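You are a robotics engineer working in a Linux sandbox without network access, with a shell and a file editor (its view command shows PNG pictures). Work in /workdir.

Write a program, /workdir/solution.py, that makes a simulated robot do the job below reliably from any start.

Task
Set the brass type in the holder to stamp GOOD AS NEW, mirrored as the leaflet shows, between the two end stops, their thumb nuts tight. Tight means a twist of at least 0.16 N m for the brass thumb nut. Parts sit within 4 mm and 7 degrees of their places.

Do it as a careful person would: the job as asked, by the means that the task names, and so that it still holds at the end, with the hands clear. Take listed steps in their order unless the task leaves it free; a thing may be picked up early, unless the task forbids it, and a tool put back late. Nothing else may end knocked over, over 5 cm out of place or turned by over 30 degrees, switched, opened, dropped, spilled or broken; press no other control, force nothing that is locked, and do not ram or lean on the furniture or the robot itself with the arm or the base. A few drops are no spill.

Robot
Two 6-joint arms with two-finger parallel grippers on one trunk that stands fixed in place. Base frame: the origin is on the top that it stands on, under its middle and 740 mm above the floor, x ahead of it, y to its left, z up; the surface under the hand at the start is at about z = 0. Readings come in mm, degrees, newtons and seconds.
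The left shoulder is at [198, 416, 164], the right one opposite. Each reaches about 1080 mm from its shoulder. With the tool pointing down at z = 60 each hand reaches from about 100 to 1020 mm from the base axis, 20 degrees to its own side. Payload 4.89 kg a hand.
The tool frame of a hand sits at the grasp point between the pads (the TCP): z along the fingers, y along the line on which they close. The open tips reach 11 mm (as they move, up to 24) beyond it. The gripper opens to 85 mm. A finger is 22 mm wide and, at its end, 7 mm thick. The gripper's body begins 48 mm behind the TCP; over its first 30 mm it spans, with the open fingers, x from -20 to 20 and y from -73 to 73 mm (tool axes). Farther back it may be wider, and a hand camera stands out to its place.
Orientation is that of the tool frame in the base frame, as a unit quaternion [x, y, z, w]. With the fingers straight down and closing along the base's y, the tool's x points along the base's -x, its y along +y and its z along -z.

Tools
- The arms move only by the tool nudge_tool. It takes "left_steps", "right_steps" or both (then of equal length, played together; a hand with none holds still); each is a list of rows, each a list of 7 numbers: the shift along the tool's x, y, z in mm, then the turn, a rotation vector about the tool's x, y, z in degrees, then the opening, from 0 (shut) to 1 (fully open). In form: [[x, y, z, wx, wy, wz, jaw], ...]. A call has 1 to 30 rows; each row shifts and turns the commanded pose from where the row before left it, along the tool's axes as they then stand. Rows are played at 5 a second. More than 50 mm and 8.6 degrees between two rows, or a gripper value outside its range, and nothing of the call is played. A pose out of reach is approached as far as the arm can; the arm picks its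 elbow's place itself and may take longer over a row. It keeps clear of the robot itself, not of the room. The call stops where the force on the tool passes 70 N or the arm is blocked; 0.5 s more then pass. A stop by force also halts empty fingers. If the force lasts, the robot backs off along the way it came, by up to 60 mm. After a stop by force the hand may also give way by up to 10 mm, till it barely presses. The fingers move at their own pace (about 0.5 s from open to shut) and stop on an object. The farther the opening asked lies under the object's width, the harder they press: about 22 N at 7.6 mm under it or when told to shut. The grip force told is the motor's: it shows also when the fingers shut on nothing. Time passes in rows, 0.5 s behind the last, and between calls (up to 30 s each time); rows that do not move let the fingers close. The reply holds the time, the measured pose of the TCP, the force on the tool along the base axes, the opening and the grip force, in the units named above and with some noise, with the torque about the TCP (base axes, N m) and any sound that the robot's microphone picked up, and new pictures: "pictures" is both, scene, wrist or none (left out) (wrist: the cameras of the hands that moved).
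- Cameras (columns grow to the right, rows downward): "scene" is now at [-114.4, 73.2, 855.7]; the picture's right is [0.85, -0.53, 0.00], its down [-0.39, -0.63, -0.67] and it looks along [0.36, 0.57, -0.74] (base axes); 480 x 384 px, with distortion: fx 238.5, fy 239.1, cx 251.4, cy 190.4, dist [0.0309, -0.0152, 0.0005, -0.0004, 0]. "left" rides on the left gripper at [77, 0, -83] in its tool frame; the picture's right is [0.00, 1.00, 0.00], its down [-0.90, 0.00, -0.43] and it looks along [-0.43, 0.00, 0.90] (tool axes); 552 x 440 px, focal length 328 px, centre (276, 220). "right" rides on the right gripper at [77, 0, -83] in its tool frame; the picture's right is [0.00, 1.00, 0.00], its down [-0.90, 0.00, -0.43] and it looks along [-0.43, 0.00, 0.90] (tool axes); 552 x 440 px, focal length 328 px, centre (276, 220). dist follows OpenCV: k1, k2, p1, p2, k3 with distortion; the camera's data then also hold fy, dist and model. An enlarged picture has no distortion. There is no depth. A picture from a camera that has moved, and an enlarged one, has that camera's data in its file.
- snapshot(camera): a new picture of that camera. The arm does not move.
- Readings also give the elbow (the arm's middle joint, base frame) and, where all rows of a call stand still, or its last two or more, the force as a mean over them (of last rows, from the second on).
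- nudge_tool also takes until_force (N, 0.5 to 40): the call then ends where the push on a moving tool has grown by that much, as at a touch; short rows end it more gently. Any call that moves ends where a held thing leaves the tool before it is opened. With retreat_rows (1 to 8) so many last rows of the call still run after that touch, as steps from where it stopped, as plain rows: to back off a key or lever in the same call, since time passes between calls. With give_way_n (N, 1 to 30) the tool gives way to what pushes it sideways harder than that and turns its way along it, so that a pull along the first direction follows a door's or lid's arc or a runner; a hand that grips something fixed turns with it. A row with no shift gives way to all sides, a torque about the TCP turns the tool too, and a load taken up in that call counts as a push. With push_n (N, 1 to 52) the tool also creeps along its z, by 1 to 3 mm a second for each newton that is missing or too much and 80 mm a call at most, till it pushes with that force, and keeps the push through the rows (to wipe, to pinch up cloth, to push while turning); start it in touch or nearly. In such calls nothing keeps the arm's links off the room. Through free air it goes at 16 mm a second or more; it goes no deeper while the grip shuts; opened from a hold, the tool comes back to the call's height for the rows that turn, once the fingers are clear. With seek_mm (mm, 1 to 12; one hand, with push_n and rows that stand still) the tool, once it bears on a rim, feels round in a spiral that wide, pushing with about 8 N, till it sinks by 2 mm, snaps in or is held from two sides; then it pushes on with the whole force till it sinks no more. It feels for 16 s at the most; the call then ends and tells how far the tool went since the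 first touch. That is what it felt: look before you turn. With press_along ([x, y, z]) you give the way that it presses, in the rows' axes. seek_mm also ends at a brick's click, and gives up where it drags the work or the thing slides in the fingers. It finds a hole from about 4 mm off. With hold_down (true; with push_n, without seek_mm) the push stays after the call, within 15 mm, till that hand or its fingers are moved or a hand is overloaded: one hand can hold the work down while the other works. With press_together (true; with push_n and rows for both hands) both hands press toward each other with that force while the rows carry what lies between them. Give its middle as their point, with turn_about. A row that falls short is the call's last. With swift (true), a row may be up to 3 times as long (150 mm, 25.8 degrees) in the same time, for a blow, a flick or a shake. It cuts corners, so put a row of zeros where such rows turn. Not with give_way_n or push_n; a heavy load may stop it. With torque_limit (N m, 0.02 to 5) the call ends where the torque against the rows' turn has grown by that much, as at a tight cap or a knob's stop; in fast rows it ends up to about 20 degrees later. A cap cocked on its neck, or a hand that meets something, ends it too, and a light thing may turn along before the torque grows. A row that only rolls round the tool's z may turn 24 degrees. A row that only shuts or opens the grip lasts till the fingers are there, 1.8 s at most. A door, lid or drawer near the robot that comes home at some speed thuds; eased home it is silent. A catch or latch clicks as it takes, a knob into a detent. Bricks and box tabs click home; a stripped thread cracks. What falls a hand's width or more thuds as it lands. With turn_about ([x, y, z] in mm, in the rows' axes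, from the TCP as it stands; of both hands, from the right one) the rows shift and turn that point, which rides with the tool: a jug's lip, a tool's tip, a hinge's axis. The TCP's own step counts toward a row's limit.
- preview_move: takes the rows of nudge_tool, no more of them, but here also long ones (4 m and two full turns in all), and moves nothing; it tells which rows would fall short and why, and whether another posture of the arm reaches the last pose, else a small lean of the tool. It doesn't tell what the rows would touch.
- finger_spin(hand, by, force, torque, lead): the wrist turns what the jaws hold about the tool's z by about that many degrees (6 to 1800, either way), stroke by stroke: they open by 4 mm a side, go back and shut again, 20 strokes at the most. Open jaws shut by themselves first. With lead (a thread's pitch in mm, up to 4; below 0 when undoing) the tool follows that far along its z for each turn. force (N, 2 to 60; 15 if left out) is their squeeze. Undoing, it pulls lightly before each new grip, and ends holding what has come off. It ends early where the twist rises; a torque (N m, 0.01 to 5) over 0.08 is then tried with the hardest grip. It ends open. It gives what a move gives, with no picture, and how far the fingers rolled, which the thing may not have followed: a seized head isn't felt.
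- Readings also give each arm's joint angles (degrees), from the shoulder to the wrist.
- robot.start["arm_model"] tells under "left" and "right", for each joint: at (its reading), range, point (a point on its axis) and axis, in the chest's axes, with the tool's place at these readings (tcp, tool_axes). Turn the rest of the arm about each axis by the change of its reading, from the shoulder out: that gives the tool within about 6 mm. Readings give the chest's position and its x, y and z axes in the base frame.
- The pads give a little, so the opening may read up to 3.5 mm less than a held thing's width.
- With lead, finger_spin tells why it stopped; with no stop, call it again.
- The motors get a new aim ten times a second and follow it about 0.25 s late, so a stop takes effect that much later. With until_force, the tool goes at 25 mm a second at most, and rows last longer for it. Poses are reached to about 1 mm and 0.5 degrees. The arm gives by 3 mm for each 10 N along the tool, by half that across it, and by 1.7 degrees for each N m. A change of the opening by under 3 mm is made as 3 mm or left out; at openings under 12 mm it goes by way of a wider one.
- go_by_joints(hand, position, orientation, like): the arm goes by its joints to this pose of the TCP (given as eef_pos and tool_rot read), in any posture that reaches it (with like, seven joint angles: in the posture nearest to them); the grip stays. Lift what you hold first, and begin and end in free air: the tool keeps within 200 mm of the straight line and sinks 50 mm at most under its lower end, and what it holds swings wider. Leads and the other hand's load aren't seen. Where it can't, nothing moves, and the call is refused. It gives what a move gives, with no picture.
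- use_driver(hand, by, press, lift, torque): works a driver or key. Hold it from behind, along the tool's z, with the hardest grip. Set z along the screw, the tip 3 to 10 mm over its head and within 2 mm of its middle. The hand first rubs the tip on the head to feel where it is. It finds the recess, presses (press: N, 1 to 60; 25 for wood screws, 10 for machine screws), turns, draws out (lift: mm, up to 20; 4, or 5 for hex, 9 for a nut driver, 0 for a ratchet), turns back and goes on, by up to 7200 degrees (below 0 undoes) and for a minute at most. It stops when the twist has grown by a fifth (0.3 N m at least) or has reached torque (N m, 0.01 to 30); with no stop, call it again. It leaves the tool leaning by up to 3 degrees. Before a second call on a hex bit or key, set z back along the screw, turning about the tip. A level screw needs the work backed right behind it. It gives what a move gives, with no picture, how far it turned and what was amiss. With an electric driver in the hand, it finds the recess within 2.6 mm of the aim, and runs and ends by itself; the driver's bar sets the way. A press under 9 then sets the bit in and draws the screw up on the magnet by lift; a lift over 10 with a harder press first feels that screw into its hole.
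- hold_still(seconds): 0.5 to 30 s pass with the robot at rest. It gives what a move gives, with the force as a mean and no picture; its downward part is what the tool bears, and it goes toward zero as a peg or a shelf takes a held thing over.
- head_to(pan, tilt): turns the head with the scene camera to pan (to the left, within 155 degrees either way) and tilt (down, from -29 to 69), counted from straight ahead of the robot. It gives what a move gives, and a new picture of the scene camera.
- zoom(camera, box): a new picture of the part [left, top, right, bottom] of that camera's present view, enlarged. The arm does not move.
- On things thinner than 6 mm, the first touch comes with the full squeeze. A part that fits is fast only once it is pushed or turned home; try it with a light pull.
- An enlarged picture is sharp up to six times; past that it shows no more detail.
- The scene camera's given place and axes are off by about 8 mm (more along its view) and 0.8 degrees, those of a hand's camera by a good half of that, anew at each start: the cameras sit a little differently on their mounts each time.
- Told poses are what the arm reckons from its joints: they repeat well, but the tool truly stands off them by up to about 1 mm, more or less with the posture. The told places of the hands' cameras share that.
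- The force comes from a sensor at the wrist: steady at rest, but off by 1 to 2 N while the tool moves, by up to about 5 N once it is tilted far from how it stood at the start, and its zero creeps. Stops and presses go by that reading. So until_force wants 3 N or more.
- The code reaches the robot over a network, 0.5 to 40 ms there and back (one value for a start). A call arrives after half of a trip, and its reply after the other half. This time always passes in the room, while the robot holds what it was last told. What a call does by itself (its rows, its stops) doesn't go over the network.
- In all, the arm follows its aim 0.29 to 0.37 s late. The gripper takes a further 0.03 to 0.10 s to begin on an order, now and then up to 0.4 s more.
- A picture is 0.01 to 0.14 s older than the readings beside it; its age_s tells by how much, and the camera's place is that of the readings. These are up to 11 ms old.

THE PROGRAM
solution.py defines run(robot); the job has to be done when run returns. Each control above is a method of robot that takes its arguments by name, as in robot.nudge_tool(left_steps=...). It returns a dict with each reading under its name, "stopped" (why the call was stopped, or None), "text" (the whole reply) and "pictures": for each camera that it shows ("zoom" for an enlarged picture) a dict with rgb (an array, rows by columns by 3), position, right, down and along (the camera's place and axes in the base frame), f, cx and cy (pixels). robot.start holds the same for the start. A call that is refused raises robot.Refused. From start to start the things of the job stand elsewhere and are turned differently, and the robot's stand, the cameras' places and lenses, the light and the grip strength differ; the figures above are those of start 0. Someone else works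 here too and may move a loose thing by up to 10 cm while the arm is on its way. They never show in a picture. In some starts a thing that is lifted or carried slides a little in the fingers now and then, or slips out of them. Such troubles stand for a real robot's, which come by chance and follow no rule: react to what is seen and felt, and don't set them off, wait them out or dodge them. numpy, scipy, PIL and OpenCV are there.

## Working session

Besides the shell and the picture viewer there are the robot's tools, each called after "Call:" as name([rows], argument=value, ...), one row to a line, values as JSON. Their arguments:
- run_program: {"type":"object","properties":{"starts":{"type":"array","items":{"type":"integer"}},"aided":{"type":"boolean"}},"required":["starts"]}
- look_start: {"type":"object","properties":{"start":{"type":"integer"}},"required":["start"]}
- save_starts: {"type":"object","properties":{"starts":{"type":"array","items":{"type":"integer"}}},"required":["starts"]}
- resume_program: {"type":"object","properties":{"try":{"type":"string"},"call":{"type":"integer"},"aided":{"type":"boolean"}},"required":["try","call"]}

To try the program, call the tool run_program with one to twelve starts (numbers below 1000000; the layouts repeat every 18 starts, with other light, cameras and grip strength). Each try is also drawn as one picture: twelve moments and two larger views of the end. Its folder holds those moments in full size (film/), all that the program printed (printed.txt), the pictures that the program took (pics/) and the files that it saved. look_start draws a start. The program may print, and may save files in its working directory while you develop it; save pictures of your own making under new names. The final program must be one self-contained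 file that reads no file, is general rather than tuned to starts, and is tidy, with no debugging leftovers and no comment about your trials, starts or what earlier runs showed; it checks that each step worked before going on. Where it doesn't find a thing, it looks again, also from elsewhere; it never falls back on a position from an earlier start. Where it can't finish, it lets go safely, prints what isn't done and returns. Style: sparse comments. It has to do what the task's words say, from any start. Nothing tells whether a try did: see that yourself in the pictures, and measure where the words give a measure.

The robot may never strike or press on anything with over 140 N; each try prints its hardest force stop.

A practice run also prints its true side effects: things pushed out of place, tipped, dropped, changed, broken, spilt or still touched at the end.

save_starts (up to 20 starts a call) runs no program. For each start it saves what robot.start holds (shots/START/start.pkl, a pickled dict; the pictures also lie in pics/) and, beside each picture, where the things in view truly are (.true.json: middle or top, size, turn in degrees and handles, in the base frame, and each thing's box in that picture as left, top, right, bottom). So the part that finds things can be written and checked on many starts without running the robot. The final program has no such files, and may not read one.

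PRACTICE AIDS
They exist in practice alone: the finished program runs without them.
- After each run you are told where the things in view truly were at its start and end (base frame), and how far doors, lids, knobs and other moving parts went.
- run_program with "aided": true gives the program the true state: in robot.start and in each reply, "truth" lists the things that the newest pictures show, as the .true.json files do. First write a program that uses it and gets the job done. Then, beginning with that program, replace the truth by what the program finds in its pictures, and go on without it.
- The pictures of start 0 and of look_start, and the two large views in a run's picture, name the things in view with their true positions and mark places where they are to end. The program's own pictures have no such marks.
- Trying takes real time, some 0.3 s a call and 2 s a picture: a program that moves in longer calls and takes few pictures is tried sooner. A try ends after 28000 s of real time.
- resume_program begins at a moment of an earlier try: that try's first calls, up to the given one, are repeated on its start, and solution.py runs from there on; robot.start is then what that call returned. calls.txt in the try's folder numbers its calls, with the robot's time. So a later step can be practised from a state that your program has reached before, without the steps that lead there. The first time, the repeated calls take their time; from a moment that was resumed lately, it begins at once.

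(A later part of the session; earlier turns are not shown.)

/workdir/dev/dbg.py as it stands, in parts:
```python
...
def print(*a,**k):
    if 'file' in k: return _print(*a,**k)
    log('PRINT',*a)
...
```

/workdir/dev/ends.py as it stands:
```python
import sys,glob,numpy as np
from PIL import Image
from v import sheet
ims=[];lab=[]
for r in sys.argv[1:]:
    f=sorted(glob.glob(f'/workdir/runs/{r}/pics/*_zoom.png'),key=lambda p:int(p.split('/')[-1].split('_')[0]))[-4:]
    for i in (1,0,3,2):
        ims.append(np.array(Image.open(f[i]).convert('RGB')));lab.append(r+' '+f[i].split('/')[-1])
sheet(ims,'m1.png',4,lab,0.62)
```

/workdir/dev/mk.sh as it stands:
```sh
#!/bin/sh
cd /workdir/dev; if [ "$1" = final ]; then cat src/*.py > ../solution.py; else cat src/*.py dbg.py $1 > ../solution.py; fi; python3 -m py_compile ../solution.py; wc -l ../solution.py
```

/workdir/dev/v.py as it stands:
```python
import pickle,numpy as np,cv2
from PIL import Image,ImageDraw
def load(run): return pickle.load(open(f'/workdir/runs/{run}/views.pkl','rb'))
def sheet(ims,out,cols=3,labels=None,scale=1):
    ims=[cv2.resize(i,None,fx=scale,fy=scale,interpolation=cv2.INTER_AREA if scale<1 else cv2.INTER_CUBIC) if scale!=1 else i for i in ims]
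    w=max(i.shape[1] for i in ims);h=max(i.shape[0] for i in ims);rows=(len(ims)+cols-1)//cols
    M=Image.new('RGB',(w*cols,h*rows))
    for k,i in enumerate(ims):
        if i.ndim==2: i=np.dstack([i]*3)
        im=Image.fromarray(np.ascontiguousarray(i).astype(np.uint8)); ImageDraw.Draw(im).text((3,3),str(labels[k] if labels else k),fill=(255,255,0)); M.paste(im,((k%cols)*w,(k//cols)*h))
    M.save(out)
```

View /workdir/dev/m1.png

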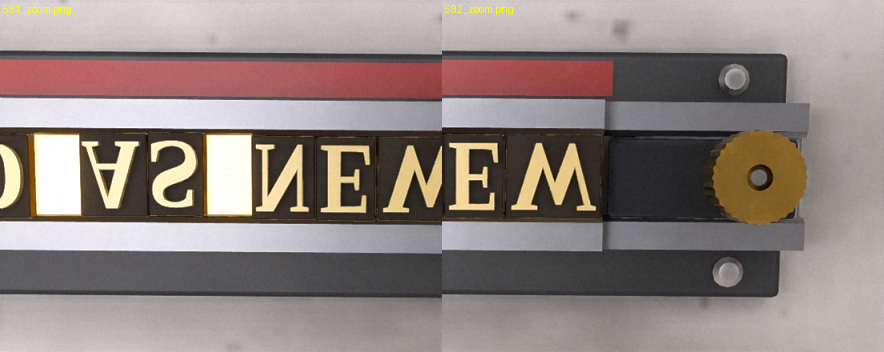

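Call:
run_program(starts=[124,125,126,127,128,129])

```text
start 124: the program ran to its end; ended at 1003 s after 641 calls; force stops 0; side effects: none; picture: runs/029_start124/film.png
truly, at the start (base frame, mm): letter g type middle [165.0, 769.0, 20.0], turned -63.0 degrees; letter o type middle [266.0, 317.0, 20.0], turned -47.0 degrees; letter o type middle [188.0, 841.0, 20.0], turned -63.0 degrees; letter d type middle [312.0, 397.0, 20.0], turned 38.0 degrees; blank type space middle [411.0, 627.0, 10.0], turned 40.0 degrees; letter a type middle [92.0, 792.0, 20.0], turned -63.0 degrees; blank type space middle [323.0, 562.0, 10.0], turned -25.0 degrees; letter n type middle [117.0, 744.0, 20.0], turned -63.0 degrees; letter e type middle [311.0, 323.0, 20.0], turned -76.0 degrees; letter w type middle [140.0, 817.0, 20.0], turned -63.0 degrees; black end stop middle [417.0, 495.0, 6.0], turned -111.0 degrees; black end stop middle [369.0, 721.0, 6.0], turned 9.0 degrees; brass thumb nut middle [367.0, 508.0, 6.0], turned 164.0 degrees; brass thumb nut middle [366.0, 567.0, 6.0], turned -77.0 degrees; leaflet middle [583.0, -40.0, 133.0], turned -90.0 degrees; black rubber heel tip middle [409.0, 121.0, 5.0], turned -90.0 degrees
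truly, at the end (base frame, mm): letter g type middle [259.0, 514.0, 34.0], turned -90.0 degrees; letter o type middle [259.0, 554.0, 34.0], turned 90.0 degrees; letter o type middle [259.0, 534.0, 34.0], turned -90.0 degrees; letter d type middle [259.0, 573.0, 34.0], turned -90.0 degrees; blank type space middle [259.0, 632.0, 32.0], turned 91.0 degrees; letter a type middle [259.0, 602.0, 34.0], turned -90.0 degrees; letter s type middle [259.0, 618.0, 34.0], turned -90.0 degrees; blank type space middle [259.0, 588.0, 32.0], turned 90.0 degrees; black end stop middle [260.0, 480.0, 28.0], turned -90.0 degrees; brass thumb nut middle [259.0, 467.0, 38.0], turned 166.0 degrees; type board middle [331.0, 355.0, 6.0], turned -76.0 degrees; leaflet middle [557.0, 710.0, 133.0], turned -88.0 degrees; dark heel lift middle [319.0, 206.0, 5.0], turned -80.0 degrees; cracked heel lift middle [229.0, 206.0, 5.0], turned -78.0 degrees; pale heel lift middle [319.0, 121.0, 5.0], turned -88.0 degrees; black rubber heel tip middle [409.0, 121.0, 5.0], turned -90.0 degrees
the left arm does not reach the place of the nut
the G slipped out of the fingers
the space slipped out of the fingers
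the N slipped out of the fingers

start 125: the program ran to its end; ended at 912 s after 540 calls; force stops 0; side effects: none; picture: runs/029_start125/film.png
truly, at the start (base frame, mm): letter g type middle [238.0, 343.0, 20.0], turned 0.0 degrees; letter o type middle [245.0, -193.0, 20.0], turned -83.0 degrees; letter o type middle [270.0, 403.0, 20.0], turned -63.0 degrees; letter d type middle [292.0, -133.0, 20.0], turned -83.0 degrees; letter s type middle [352.0, -180.0, 20.0], turned -83.0 degrees; letter n type middle [199.0, 305.0, 20.0], turned -63.0 degrees; letter e type middle [299.0, -187.0, 20.0], turned -83.0 degrees; letter w type middle [222.0, 378.0, 20.0], turned -63.0 degrees; black end stop middle [427.0, 110.0, 6.0], turned -73.0 degrees; black end stop middle [342.0, 194.0, 6.0], turned 77.0 degrees; brass thumb nut middle [331.0, 61.0, 6.0], turned -110.0 degrees; brass thumb nut middle [346.0, 109.0, 6.0], turned 112.0 degrees; leaflet middle [582.0, 143.0, 133.0], turned -89.0 degrees; letter l type middle [400.0, -120.0, 20.0], turned -83.0 degrees; type board middle [322.0, -157.0, 6.0], turned -83.0 degrees; black rubber heel tip middle [409.0, -379.0, 5.0], turned -90.0 degrees
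truly, at the end (base frame, mm): letter g type middle [259.0, 14.0, 34.0], turned -90.0 degrees; letter o type middle [259.0, 34.0, 34.0], turned -90.0 degrees; letter o type middle [259.0, 54.0, 34.0], turned -90.0 degrees; letter d type middle [259.0, 73.0, 34.0], turned -90.0 degrees; blank type space middle [259.0, 131.0, 32.0], turned 91.0 degrees; letter a type middle [259.0, 102.0, 34.0], turned -90.0 degrees; letter s type middle [259.0, 118.0, 34.0], turned -89.0 degrees; blank type space middle [259.0, 88.0, 32.0], turned 90.0 degrees; letter n type middle [259.0, 146.0, 34.0], turned -90.0 degrees; letter e type middle [259.0, 162.0, 34.0], turned -90.0 degrees; letter w type middle [259.0, 181.0, 34.0], turned -90.0 degrees; black end stop middle [259.0, 220.0, 27.0], turned 90.0 degrees; black end stop middle [259.0, -20.0, 27.0], turned -90.0 degrees; brass thumb nut middle [259.0, 233.0, 38.0], turned -43.0 degrees; brass thumb nut middle [259.0, -33.0, 38.0], turned -169.0 degrees; letter l type middle [400.0, -120.0, 20.0], turned -83.0 degrees

start 126: the program ran to its end; ended at 859 s after 488 calls; force stops 0; side effects: none; picture: runs/029_start126/film.png
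truly, at the start (base frame, mm): letter g type middle [169.0, 789.0, 20.0], turned -104.0 degrees; letter o type middle [246.0, 329.0, 20.0], turned -95.0 degrees; letter o type middle [210.0, 873.0, 20.0], turned -77.0 degrees; letter d type middle [314.0, 387.0, 20.0], turned 144.0 degrees; blank type space middle [163.0, 686.0, 10.0], turned 113.0 degrees; letter a type middle [105.0, 848.0, 20.0], turned -77.0 degrees; letter s type middle [354.0, 319.0, 20.0], turned -95.0 degrees; blank type space middle [331.0, 664.0, 10.0], turned 149.0 degrees; letter n type middle [118.0, 796.0, 20.0], turned -77.0 degrees; letter e type middle [300.0, 324.0, 20.0], turned -95.0 degrees; letter w type middle [158.0, 861.0, 20.0], turned -77.0 degrees; black end stop middle [361.0, 748.0, 6.0], turned 92.0 degrees; brass thumb nut middle [367.0, 538.0, 6.0], turned -95.0 degrees; brass thumb nut middle [347.0, 619.0, 6.0], turned 45.0 degrees; leaflet middle [583.0, -40.0, 133.0], turned -90.0 degrees; black rubber heel tip middle [409.0, 121.0, 5.0], turned -90.0 degrees
truly, at the end (base frame, mm): letter g type middle [259.0, 514.0, 34.0], turned -90.0 degrees; letter o type middle [259.0, 534.0, 34.0], turned -90.0 degrees; letter o type middle [259.0, 554.0, 34.0], turned -90.0 degrees; letter d type middle [259.0, 573.0, 34.0], turned -90.0 degrees; blank type space middle [259.0, 588.0, 32.0], turned 90.0 degrees; letter a type middle [259.0, 603.0, 34.0], turned -90.0 degrees; letter s type middle [259.0, 618.0, 34.0], turned -90.0 degrees; blank type space middle [260.0, 631.0, 32.0], turned 90.0 degrees; letter n type middle [259.0, 645.0, 34.0], turned -90.0 degrees; letter e type middle [259.0, 661.0, 34.0], turned -90.0 degrees; letter w type middle [259.0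, 681.0, 34.0], turned -90.0 degrees; black end stop middle [259.0, 480.0, 28.0], turned -91.0 degrees; black end stop middle [259.0, 721.0, 28.0], turned 90.0 degrees; brass thumb nut middle [259.0, 733.0, 38.0], turned -37.0 degrees; brass thumb nut middle [259.0, 467.0, 38.0], turned 7.0 degrees; letter m type middle [251.0, 383.0, 20.0], turned -95.0 degrees

start 127: the program ran to its end; ended at 961 s after 568 calls; force stops 1, the hardest at 70 N; side effects: none; picture: runs/029_start127/film.png
truly, at the start (base frame, mm): letter g type middle [321.0, 410.0, 20.0], turned -78.0 degrees; letter o type middle [193.0, -152.0, 20.0], turned -84.0 degrees; letter o type middle [363.0, 474.0, 20.0], turned -78.0 degrees; letter d type middle [260.0, -104.0, 20.0], turned -66.0 degrees; blank type space middle [154.0, 228.0, 10.0], turned 149.0 degrees; letter s type middle [301.0, -140.0, 20.0], turned -84.0 degrees; blank type space middle [131.0, 123.0, 10.0], turned -108.0 degrees; letter n type middle [282.0, 406.0, 20.0], turned -82.0 degrees; letter e type middle [247.0, -146.0, 20.0], turned -84.0 degrees; letter w type middle [310.0, 463.0, 20.0], turned -78.0 degrees; black end stop middle [453.0, -13.0, 6.0], turned 9.0 degrees; black end stop middle [401.0, 225.0, 6.0], turned 116.0 degrees; brass thumb nut middle [448.0, 104.0, 6.0], turned -82.0 degrees; brass thumb nut middle [391.0, 74.0, 6.0], turned 97.0 degrees; leaflet middle [607.0, 228.0, 133.0], turned -93.0 degrees; letter i type middle [374.0, 421.0, 20.0], turned -78.0 degrees
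truly, at the end (base frame, mm): letter g type middle [309.0, 64.0, 34.0], turned -90.0 degrees; letter o type middle [309.0, 104.0, 34.0], turned -90.0 degrees; letter o type middle [309.0, 84.0, 34.0], turned 90.0 degrees; letter d type middle [309.0, 123.0, 34.0], turned -90.0 degrees; blank type space middle [309.0, 182.0, 32.0], turned 90.0 degrees; letter a type middle [309.0, 152.0, 34.0], turned -90.0 degrees; letter s type middle [309.0, 168.0, 34.0], turned -90.0 degrees; blank type space middle [309.0, 138.0, 32.0], turned -90.0 degrees; letter n type middle [309.0, 196.0, 34.0], turned -90.0 degrees; letter e type middle [309.0, 212.0, 34.0], turned -90.0 degrees; letter w type middle [308.0, 231.0, 34.0], turned -90.0 degrees; black end stop middle [309.0, 30.0, 27.0], turned -90.0 degrees; black end stop middle [309.0, 271.0, 27.0], turned 90.0 degrees; brass thumb nut middle [309.0, 283.0, 38.0], turned -31.0 degrees; brass thumb nut middle [309.0, 17.0, 38.0], turned 162.0 degrees; letter l type middle [348.0, -80.0, 20.0], turned -84.0 degrees
the space slipped out of the fingers
the nut does not get tight

start 128: the program ran to its end; ended at 781 s after 482 calls; force stops 0; side effects: none; picture: runs/029_start128/film.png
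truly, at the start (base frame, mm): letter g type middle [275.0, 330.0, 20.0], turned -87.0 degrees; letter o type middle [187.0, -163.0, 20.0], turned -36.0 degrees; letter o type middle [326.0, 387.0, 20.0], turned -87.0 degrees; letter d type middle [249.0, -105.0, 20.0], turned -99.0 degrees; letter a type middle [218.0, 381.0, 20.0], turned -87.0 degrees; blank type space middle [396.0, 43.0, 10.0], turned -168.0 degrees; letter n type middle [221.0, 327.0, 20.0], turned -87.0 degrees; letter e type middle [241.0, -158.0, 20.0], turned -99.0 degrees; letter w type middle [272.0, 384.0, 20.0], turned -87.0 degrees; black end stop middle [358.0, -17.0, 6.0], turned 18.0 degrees; black end stop middle [397.0, 227.0, 6.0], turned 66.0 degrees; brass thumb nut middle [346.0, 58.0, 6.0], turned 28.0 degrees; brass thumb nut middle [332.0, 152.0, 6.0], turned -83.0 degrees; leaflet middle [583.0, 100.0, 133.0], turned -90.0 degrees; letter i type middle [329.0, 333.0, 20.0], turned -87.0 degrees; black rubber heel tip middle [409.0, -379.0, 5.0], turned -90.0 degrees
truly, at the end (base frame, mm): letter g type middle [259.0, 14.0, 34.0], turned -90.0 degrees; letter o type middle [259.0, 34.0, 34.0], turned 90.0 degrees; letter o type middle [259.0, 54.0, 34.0], turned -90.0 degrees; letter d type middle [260.0, 73.0, 34.0], turned -90.0 degrees; blank type space middle [260.0, 88.0, 32.0], turned 90.0 degrees; letter a type middle [259.0, 103.0, 34.0], turned -90.0 degrees; letter s type middle [259.0, 119.0, 34.0], turned -90.0 degrees; blank type space middle [259.0, 132.0, 32.0], turned -90.0 degrees; letter n type middle [259.0, 146.0, 34.0], turned -90.0 degrees; letter e type middle [259.0, 161.0, 34.0], turned -90.0 degrees; letter w type middle [259.0, 181.0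, 34.0], turned -90.0 degrees; black end stop middle [259.0, -20.0, 27.0], turned -90.0 degrees; black end stop middle [259.0, 220.0, 28.0], turned 90.0 degrees; brass thumb nut middle [259.0, -33.0, 38.0], turned 107.0 degrees; brass thumb nut middle [259.0, 233.0, 38.0], turned -8.0 degrees; letter l type middle [356.0, -122.0, 20.0], turned -99.0 degrees

start 129: the program ran to its end; ended at 913 s after 544 calls; force stops 0; side effects: none; picture: runs/029_start129/film.png
truly, at the start (base frame, mm): letter g type middle [255.0, 364.0, 20.0], turned -76.0 degrees; letter o type middle [147.0, -181.0, 20.0], turned -95.0 degrees; letter o type middle [303.0, 420.0, 20.0], turned -99.0 degrees; letter d type middle [206.0, -132.0, 20.0], turned -95.0 degrees; blank type space middle [462.0, 65.0, 10.0], turned -164.0 degrees; letter s type middle [255.0, -190.0, 20.0], turned -95.0 degrees; letter e type middle [201.0, -185.0, 20.0], turned -95.0 degrees; letter w type middle [250.0, 429.0, 20.0], turned -99.0 degrees; black end stop middle [416.0, -4.0, 6.0], turned -111.0 degrees; black end stop middle [379.0, 224.0, 6.0], turned 75.0 degrees; brass thumb nut middle [398.0, 77.0, 6.0], turned -88.0 degrees; brass thumb nut middle [360.0, 136.0, 6.0], turned -117.0 degrees; leaflet middle [585.0, 121.0, 133.0], turned -90.0 degrees; letter l type middle [313.0, -141.0, 20.0], turned -95.0 degrees; black rubber heel tip middle [409.0, -379.0, 5.0], turned -90.0 degrees; dark heel lift middle [319.0, -294.0, 5.0], turned -80.0 degrees
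truly, at the end (base frame, mm): letter g type middle [259.0, 14.0, 34.0], turned -90.0 degrees; letter o type middle [259.0, 34.0, 34.0], turned -90.0 degrees; letter o type middle [259.0, 54.0, 34.0], turned -90.0 degrees; letter d type middle [259.0, 73.0, 34.0], turned -90.0 degrees; blank type space middle [259.0, 88.0, 32.0], turned -90.0 degrees; letter a type middle [259.0, 103.0, 34.0], turned -90.0 degrees; letter s type middle [259.0, 119.0, 34.0], turned -90.0 degrees; blank type space middle [259.0, 132.0, 32.0], turned -90.0 degrees; letter n type middle [259.0, 146.0, 34.0], turned -90.0 degrees; letter e type middle [259.0, 161.0, 34.0], turned -90.0 degrees; letter w type middle [259.0, 181.0, 34.0], turned -90.0 degrees; black end stop middle [259.0, -20.0, 27.0], turned -90.0 degrees; black end stop middle [259.0, 220.0, 28.0], turned 90.0 degrees; brass thumb nut middle [259.0, -33.0, 38.0], turned -21.0 degrees; brass thumb nut middle [259.0, 233.0, 38.0], turned -60.0 degrees; letter l type middle [313.0, -141.0, 20.0], turned -95.0 degrees
```

```bash
cd /workdir/dev; python3 ends.py 029_start124 029_start125 029_start126 029_start127 029_start128 029_start129; ls ../runs/029_start127/ ; grep -n -B6 -A8 finger_spin ../runs/029_start127/calls.txt | cut -c1-200; grep -n -i "stop\|force" ../runs/029_start127/calls.txt | head
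```

```text
calls.txt
film
film.png
pics
printed.txt
solution.py
117-117 114.9 s preview_move
118-118 118.4 s nudge_tool
119-119 118.5 s zoom
120-120 119.6 s nudge_tool
121-121 120.9 s nudge_tool
122-122 123.7 s nudge_tool
123:123 188.4 s finger_spin
124:124 250.2 s finger_spin
125:125 274.9 s finger_spin
126-126 276.4 s nudge_tool
127-127 277.3 s nudge_tool
128-128 277.4 s preview_move
129-129 284.1 s nudge_tool
130-130 285.4 s nudge_tool
131-131 285.4 s zoom
132-132 287.2 s nudge_tool
133-133 287.2 s preview_move
--
530-530 772.8 s nudge_tool
531-531 774.1 s nudge_tool
532-532 774.1 s zoom
533-533 775.3 s nudge_tool
534-534 776.6 s nudge_tool
535-535 779.2 s nudge_tool
536:536 842.1 s finger_spin
537:537 902.9 s finger_spin
538:538 922.2 s finger_spin
539-539 923.7 s nudge_tool
540-540 924.6 s nudge_tool
541-541 924.6 s preview_move
542-542 930.0 s nudge_tool
543-543 930.0 s zoom
544-544 930.5 s preview_move
545-545 930.5 s preview_move
546-546 931.9 s nudge_tool
--
549-549 932.5 s preview_move
550-550 933.9 s nudge_tool
551-551 933.9 s zoom
552-552 935.0 s nudge_tool
553-553 936.7 s nudge_tool
554-554 938.5 s nudge_tool
555:555 950.7 s finger_spin
556-556 952.2 s nudge_tool
557-557 953.1 s nudge_tool
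558-558 953.2 s preview_move
559-559 954.9 s nudge_tool
560-560 954.9 s zoom
561-561 955.0 s preview_move
562-562 958.9 s nudge_tool
563-563 958.9 s zoom
```

View /workdir/dev/m1.png

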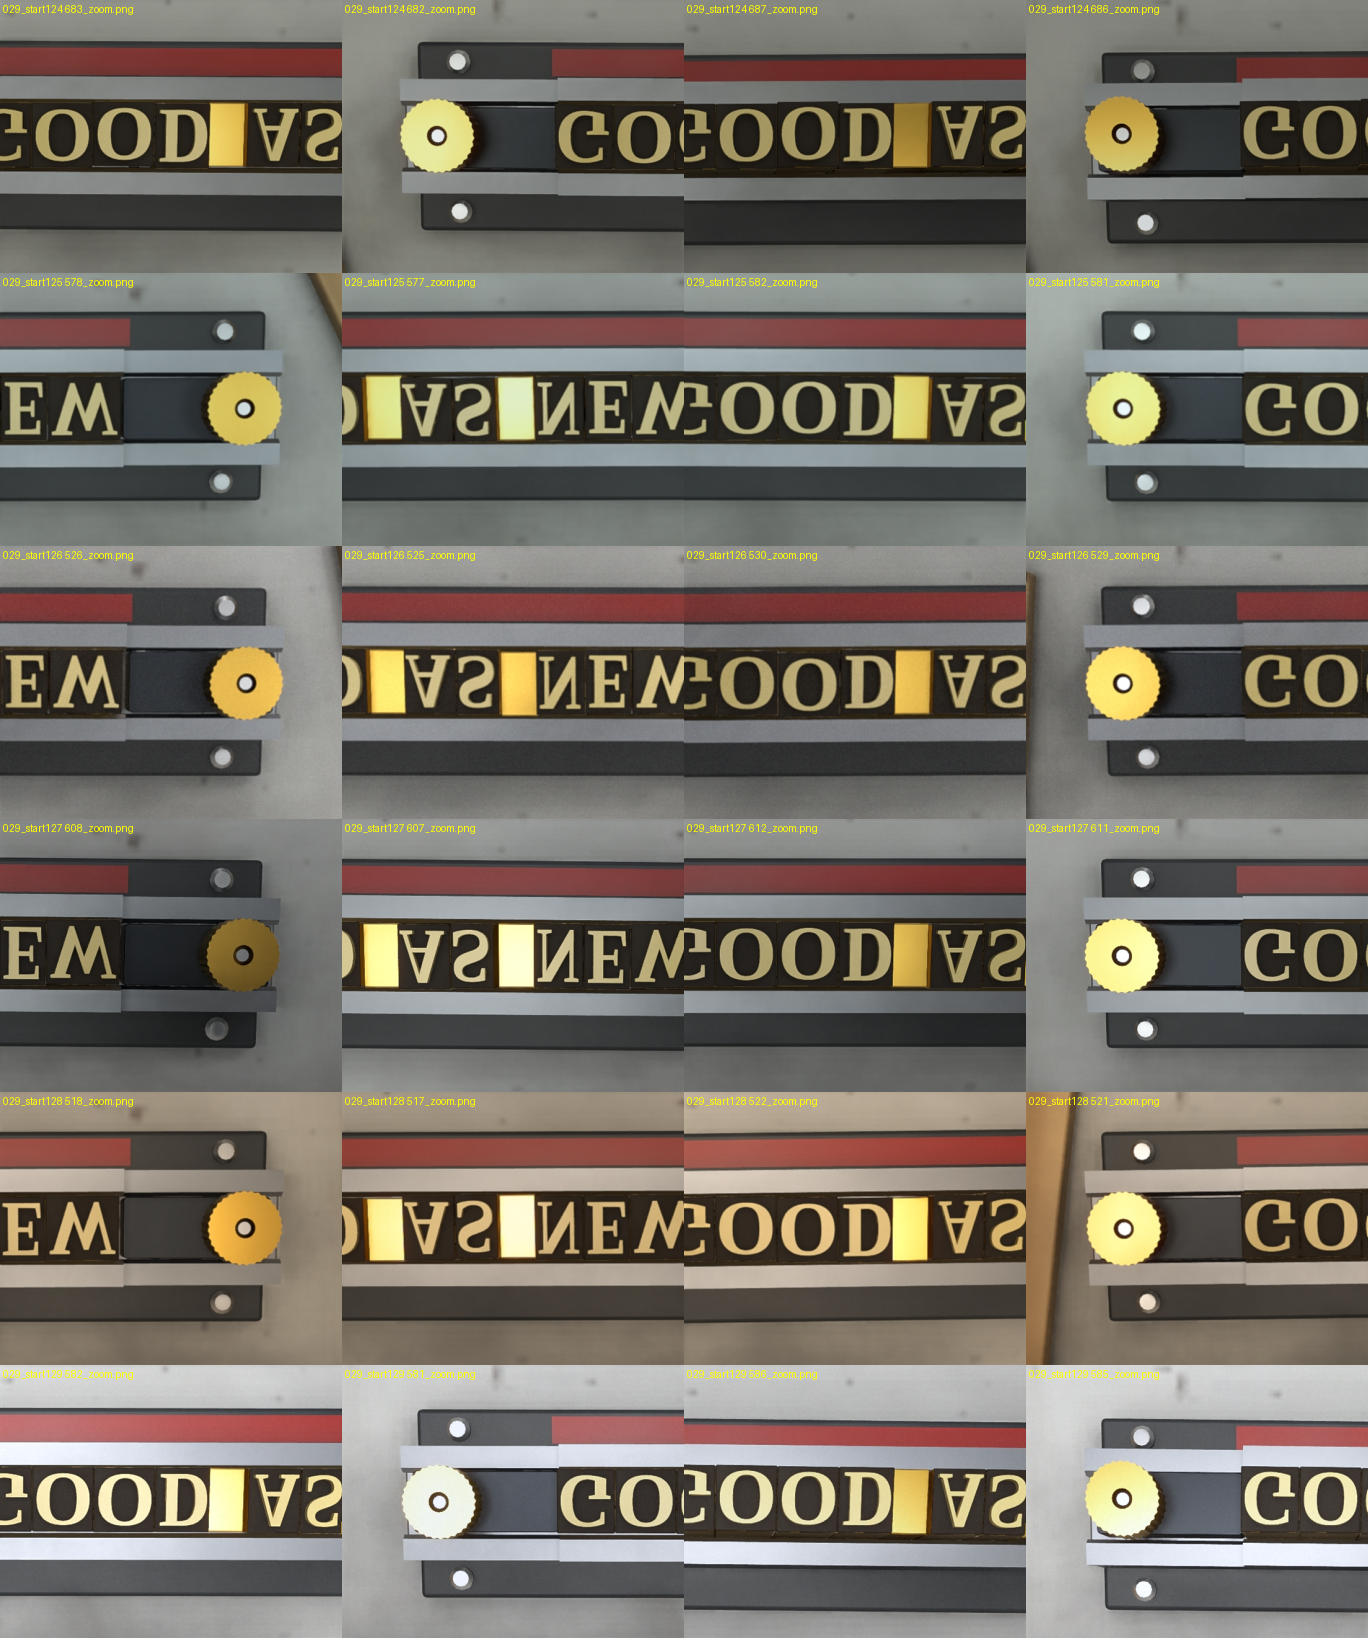

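```bash
cd /workdir/dev; cp ../solution.py final_029.py; python3 - <<'E'
import glob,numpy as np
from PIL import Image
from v import sheet
key=lambda p:int(p.split('/')[-1].split('_')[0])
f=sorted(glob.glob('/workdir/runs/029_start124/pics/*_zoom.png'),key=key)[-6:-4]
g=sorted(glob.glob('/workdir/runs/029_start127/pics/*_zoom.png'),key=key)[-10:-4]
f+=g
sheet([np.array(Image.open(p).convert('RGB')) for p in f],'m1.png',4,[p.split('/')[-3]+p.split('/')[-1] for p in f],0.62)
E
cat > ../solution.py <<'E'
def run(robot):
    s = robot.start
    for side in ("left", "right"):
        print(side, s[side + "_eef_pos"], s[side + "_tool_rot"], s[side + "_contact_force"], s[side + "_grip_width"], s[side+"_joint angles"])
    side = "left" if s["left_eef_pos"][2] < s["right_eef_pos"][2] else "right"
    for _ in range(4):
        r = robot.finger_spin(hand=side, by=1800, force=20, torque=0.25, lead=1.0)
        print(r["stopped"]); print(r["text"][:1500])
        if r["stopped"]:
            break
E
```

```text
(no output)
```

View /workdir/dev/m1.png

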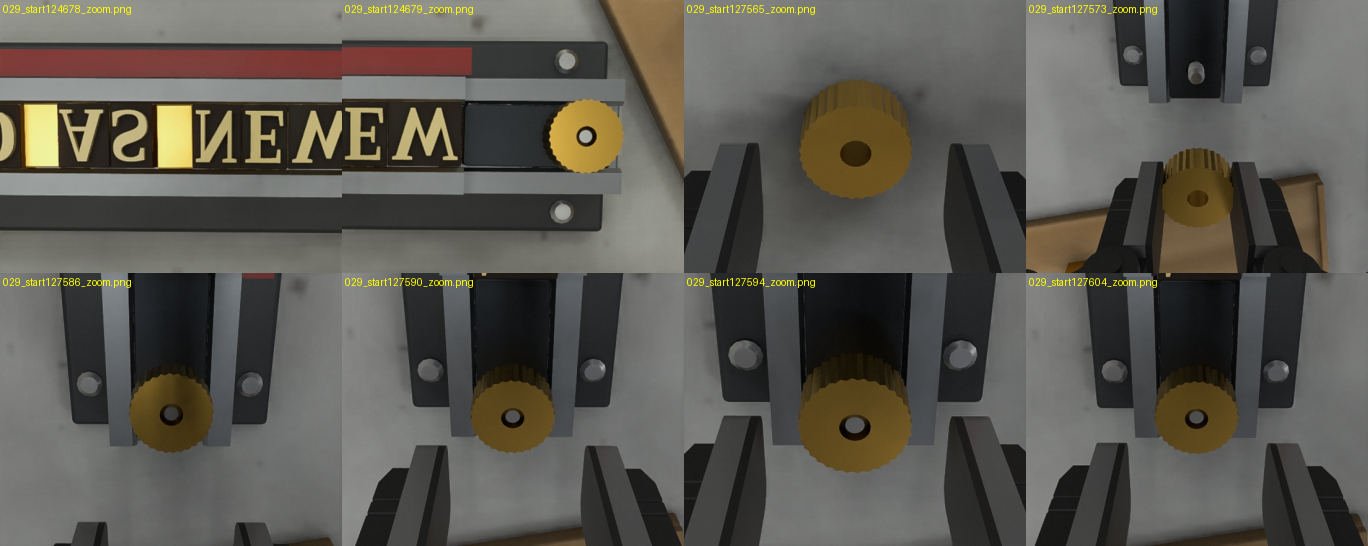

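Call:
resume_program(try="029_start127", call=535)

```text
start 127: the program ran to its end; ended at 928 s after 3 calls; force stops 0; side effects: none; picture: runs/030_start127/film.png
truly, at the start (base frame, mm): letter g type middle [321.0, 410.0, 20.0], turned -78.0 degrees; letter o type middle [193.0, -152.0, 20.0], turned -84.0 degrees; letter o type middle [363.0, 474.0, 20.0], turned -78.0 degrees; letter d type middle [260.0, -104.0, 20.0], turned -66.0 degrees; blank type space middle [154.0, 228.0, 10.0], turned 149.0 degrees; letter s type middle [301.0, -140.0, 20.0], turned -84.0 degrees; blank type space middle [131.0, 123.0, 10.0], turned -108.0 degrees; letter n type middle [282.0, 406.0, 20.0], turned -82.0 degrees; letter e type middle [247.0, -146.0, 20.0], turned -84.0 degrees; letter w type middle [310.0, 463.0, 20.0], turned -78.0 degrees; black end stop middle [453.0, -13.0, 6.0], turned 9.0 degrees; black end stop middle [401.0, 225.0, 6.0], turned 116.0 degrees; brass thumb nut middle [448.0, 104.0, 6.0], turned -82.0 degrees; brass thumb nut middle [391.0, 74.0, 6.0], turned 97.0 degrees; leaflet middle [607.0, 228.0, 133.0], turned -93.0 degrees; letter i type middle [374.0, 421.0, 20.0], turned -78.0 degrees
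truly, at the end (base frame, mm): letter g type middle [309.0, 64.0, 34.0], turned -90.0 degrees; letter o type middle [309.0, 104.0, 34.0], turned -90.0 degrees; letter o type middle [309.0, 84.0, 34.0], turned 90.0 degrees; letter d type middle [309.0, 123.0, 34.0], turned -90.0 degrees; blank type space middle [309.0, 182.0, 32.0], turned 90.0 degrees; letter a type middle [309.0, 152.0, 34.0], turned -90.0 degrees; letter s type middle [309.0, 168.0, 34.0], turned -90.0 degrees; blank type space middle [309.0, 138.0, 32.0], turned -90.0 degrees; letter n type middle [309.0, 196.0, 34.0], turned -90.0 degrees; letter e type middle [309.0, 212.0, 34.0], turned -90.0 degrees; letter w type middle [308.0, 231.0, 34.0], turned -90.0 degrees; black end stop middle [309.0, 30.0, 27.0], turned -90.0 degrees; black end stop middle [309.0, 271.0, 27.0], turned 90.0 degrees; brass thumb nut middle [309.0, 17.0, 38.0], turned 162.0 degrees; type board middle [342.0, 442.0, 6.0], turned -78.0 degrees; leaflet middle [607.0, 228.0, 133.0], turned -93.0 degrees
0.26]
left_ft_torque: [-0.02, 0.01, 0.0]
left_grip_width: 35.2
left_finger_force: 0.0
left_joint angles: [1.0, -19.2, 0.0, 150.6, 130.7, 90.3, -148.6]
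left_elbow: [-80.2, 415.2, 565.0]
right_eef_pos: [420.1, -330.5, 399.4]
right_tool_rot: [-0.001, 1.0, -0.001, -0.003]
right_contact_force: [-0.4, 0.8, 0.8]
right_mean force: [-0.38, 0.69, 0.75]
right_ft_torque: [-0.09, -0.06, -0.02]
right_grip_width: 32.8
right_finger_force: 0.0
right_joint angles: [-7.1, -18.8, 0.0, 97.6, 78.5, 90.1, -7.3]
right_elbow: [-75.0, -395.9, 566.0]
chest position: [0.0, -0.2, 164.1]
chest axes: [[1.0, 0.0, 0.0], [0.0, 1.0, 0.0], [0.0, 0.0, 1.0]]
head pan, tilt: [13.5, 64.3]
fingers rolled: 1140.0
strokes: 7
None
t: 902.9
left_eef_pos: [309.4, 283.3, 59.7]
left_tool_rot: [0.964, 0.265, -0.004, 0.0]
left_contact_force: [-0.3, 0.7, 0.5]
left_mean force: [-0.06, 0.5, 0.41]
left_ft_torque: [-0.07, -0.03, -0.01]
left_grip_width: 34.8
left_finger_force: 0.1
left_joint angles: [0.5, -18.9, 0.0, 151.2, 131.9, 89.9, -148.8]
left_elbow: [-78.0, 414.1, 566.2]
right_eef_pos: [420.1, -330.5, 399.4]
right_tool_rot: [-0.001, 1.0, -0.001, -0.003]
right_contact_force: [-0.6, 0.5, 1.0]
right_mean force: [-0.57, 0.62, 1.02]
right_ft_torque: [-0.04, -0.08, -0.01]
right_grip_width: 32.8
right_finger_force: 0.1
right_joint angles: [-7.1, -18.8, 0.0, 97.6, 78.5, 90.1, -7.3]
right_elbow: [-75.0, -395.9, 566.0]
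chest position: [0.0, -0.2, 164.1]
chest axes: [[1.0, 0.0, 0.0], [0.0, 1.0, 0.0], [0.0, 0.0, 1.0]]
head pan, tilt: [13.5, 64.3]
fingers rolled: 900.0
strokes: 6
the twist at the wrist rose to the torque asked for
t: 927.9
left_eef_pos: [309.5, 283.1, 58.8]
left_tool_rot: [0.586, 0.811, 0.0, -0.002]
left_contact_force: [0.2, 0.2, 0.0]
left_mean force: [0.22, 0.32, 0.04]
left_ft_torque: [0.0, 0.04, -0.01]
left_grip_width: 34.8
left_finger_force: 0.1
left_joint angles: [0.8, -18.7, 0.0, 151.3, 132.3, 90.1, -70.9]
left_elbow: [-76.1, 415.1, 567.2]
right_eef_pos: [420.1, -330.5, 399.4]
right_tool_rot: [-0.001, 1.0, -0.001, -0.003]
right_contact_force: [-0.5, 0.7, 1.1]
right_mean force: [-0.55, 0.6, 0.93]
right_ft_torque: [-0.08, -0.07, -0.02]
right_grip_width: 32.8
right_finger_force: 0.1
right_joint angles: [-7.1, -18.8, 0.0, 97.6, 78.5, 90.1, -7.3]
right_elbow: [-75.0, -395.9, 566.0]
chest position: [0.0, -0.2, 164.1]
chest axes: [[1.0, 0.0, 0.0], [0.0, 1.0, 0.0], [0.0, 0.0, 1.0]]
head pan, tilt: [13.5, 64.3]
fingers rolled: 153.0
strokes: 3
stopped: the twist at the wrist rose to the torque asked for
```

```bash
cd /workdir/dev; grep -n "pos\|rolled\|strokes" ../runs/030_start127/printed.txt | grep -v right | head -20; head -3 ../runs/030_start127/printed.txt; cat > ../solution.py <<'E'
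def run(robot):
    s = robot.start
    print(s.get("stopped"))
    print("\n".join(l for l in s.get("text", "").split("\n") if not l.startswith(("right", "chest"))))
E
```

```text
5:left_eef_pos: [309.3, 283.0, 63.0]
23:chest position: [0.0, -0.2, 164.1]
26:fingers rolled: 1140.0
27:strokes: 7
30:left_eef_pos: [309.4, 283.3, 59.7]
48:chest position: [0.0, -0.2, 164.1]
51:fingers rolled: 900.0
52:strokes: 6
55:left_eef_pos: [309.5, 283.1, 58.8]
73:chest position: [0.0, -0.2, 164.1]
76:fingers rolled: 153.0
77:strokes: 3
left [309.4, 283.9, 66.5] [-0.707, 0.708, -0.002, -0.001] [0.2, 0.2, 0.6] 23.2 [0.2, -20.6, 0.0, 150.9, 130.4, 89.7, 90.1]
right [420.1, -330.5, 399.4] [-0.001, 1.0, -0.001, -0.003] [-0.4, 0.3, 0.8] 32.8 [-7.1, -18.8, 0.0, 97.6, 78.5, 90.1, -7.3]
None
```

Call:
resume_program(try="029_start127", call=538)

```text
start 127: the program ran to its end; ended at 922 s after 0 calls; force stops 1, the hardest at 70 N; side effects: type nut0 is still touched; picture: runs/031_start127/film.png
truly, at the start (base frame, mm): letter g type middle [321.0, 410.0, 20.0], turned -78.0 degrees; letter o type middle [193.0, -152.0, 20.0], turned -84.0 degrees; letter o type middle [363.0, 474.0, 20.0], turned -78.0 degrees; letter d type middle [260.0, -104.0, 20.0], turned -66.0 degrees; blank type space middle [154.0, 228.0, 10.0], turned 149.0 degrees; letter s type middle [301.0, -140.0, 20.0], turned -84.0 degrees; blank type space middle [131.0, 123.0, 10.0], turned -108.0 degrees; letter n type middle [282.0, 406.0, 20.0], turned -82.0 degrees; letter e type middle [247.0, -146.0, 20.0], turned -84.0 degrees; letter w type middle [310.0, 463.0, 20.0], turned -78.0 degrees; black end stop middle [453.0, -13.0, 6.0], turned 9.0 degrees; black end stop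 middle [401.0, 225.0, 6.0], turned 116.0 degrees; brass thumb nut middle [448.0, 104.0, 6.0], turned -82.0 degrees; brass thumb nut middle [391.0, 74.0, 6.0], turned 97.0 degrees; leaflet middle [607.0, 228.0, 133.0], turned -93.0 degrees; letter i type middle [374.0, 421.0, 20.0], turned -78.0 degrees
truly, at the end (base frame, mm): letter g type middle [309.0, 64.0, 34.0], turned -90.0 degrees; letter o type middle [309.0, 104.0, 34.0], turned -90.0 degrees; letter o type middle [309.0, 84.0, 34.0], turned 90.0 degrees; letter d type middle [309.0, 123.0, 34.0], turned -90.0 degrees; blank type space middle [309.0, 182.0, 32.0], turned 90.0 degrees; letter a type middle [309.0, 152.0, 34.0], turned -90.0 degrees; letter s type middle [309.0, 168.0, 34.0], turned -90.0 degrees; blank type space middle [309.0, 138.0, 32.0], turned -90.0 degrees; letter n type middle [309.0, 196.0, 34.0], turned -90.0 degrees; letter e type middle [309.0, 212.0, 34.0], turned -90.0 degrees; letter w type middle [308.0, 231.0, 34.0], turned -90.0 degrees; black end stop middle [309.0, 30.0, 27.0], turned -90.0 degrees; black end stop middle [309.0, 271.0, 27.0], turned 90.0 degrees; brass thumb nut middle [309.0, 283.0, 38.0], turned -31.0 degrees; brass thumb nut middle [309.0, 17.0, 38.0], turned 162.0 degrees; type board middle [342.0, 442.0, 6.0], turned -78.0 degrees
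the force on the tool passed its limit at 70 N (the readings are from after the stop); the commanded pose is now the measured one
t: 922.2
left_eef_pos: [309.5, 283.2, 59.0]
left_tool_rot: [0.335, 0.942, 0.003, 0.003]
left_contact_force: [-0.1, 0.7, 0.0]
left_ft_torque: [-0.09, 0.02, 0.01]
left_grip_width: 22.8
left_finger_force: 0.1
left_joint angles: [0.8, -19.1, 0.0, 151.7, 132.9, 90.2, -38.3]
left_elbow: [-79.0, 414.8, 565.9]
head pan, tilt: [13.5, 64.3]
stops so far: 1, the hardest at 70 N
stopped: the force on the tool passed its limit at 70 N (the readings are from after the stop); the commanded pose is now the measured one
fingers rolled: 126.0
strokes: 2
```

```bash
cd /workdir/dev; ./mk.sh final; cmp ../solution.py final_029.py && cmp ../solution.py ../runs/029_start127/solution.py && echo same
```

```text
2076 ../solution.py
same
```

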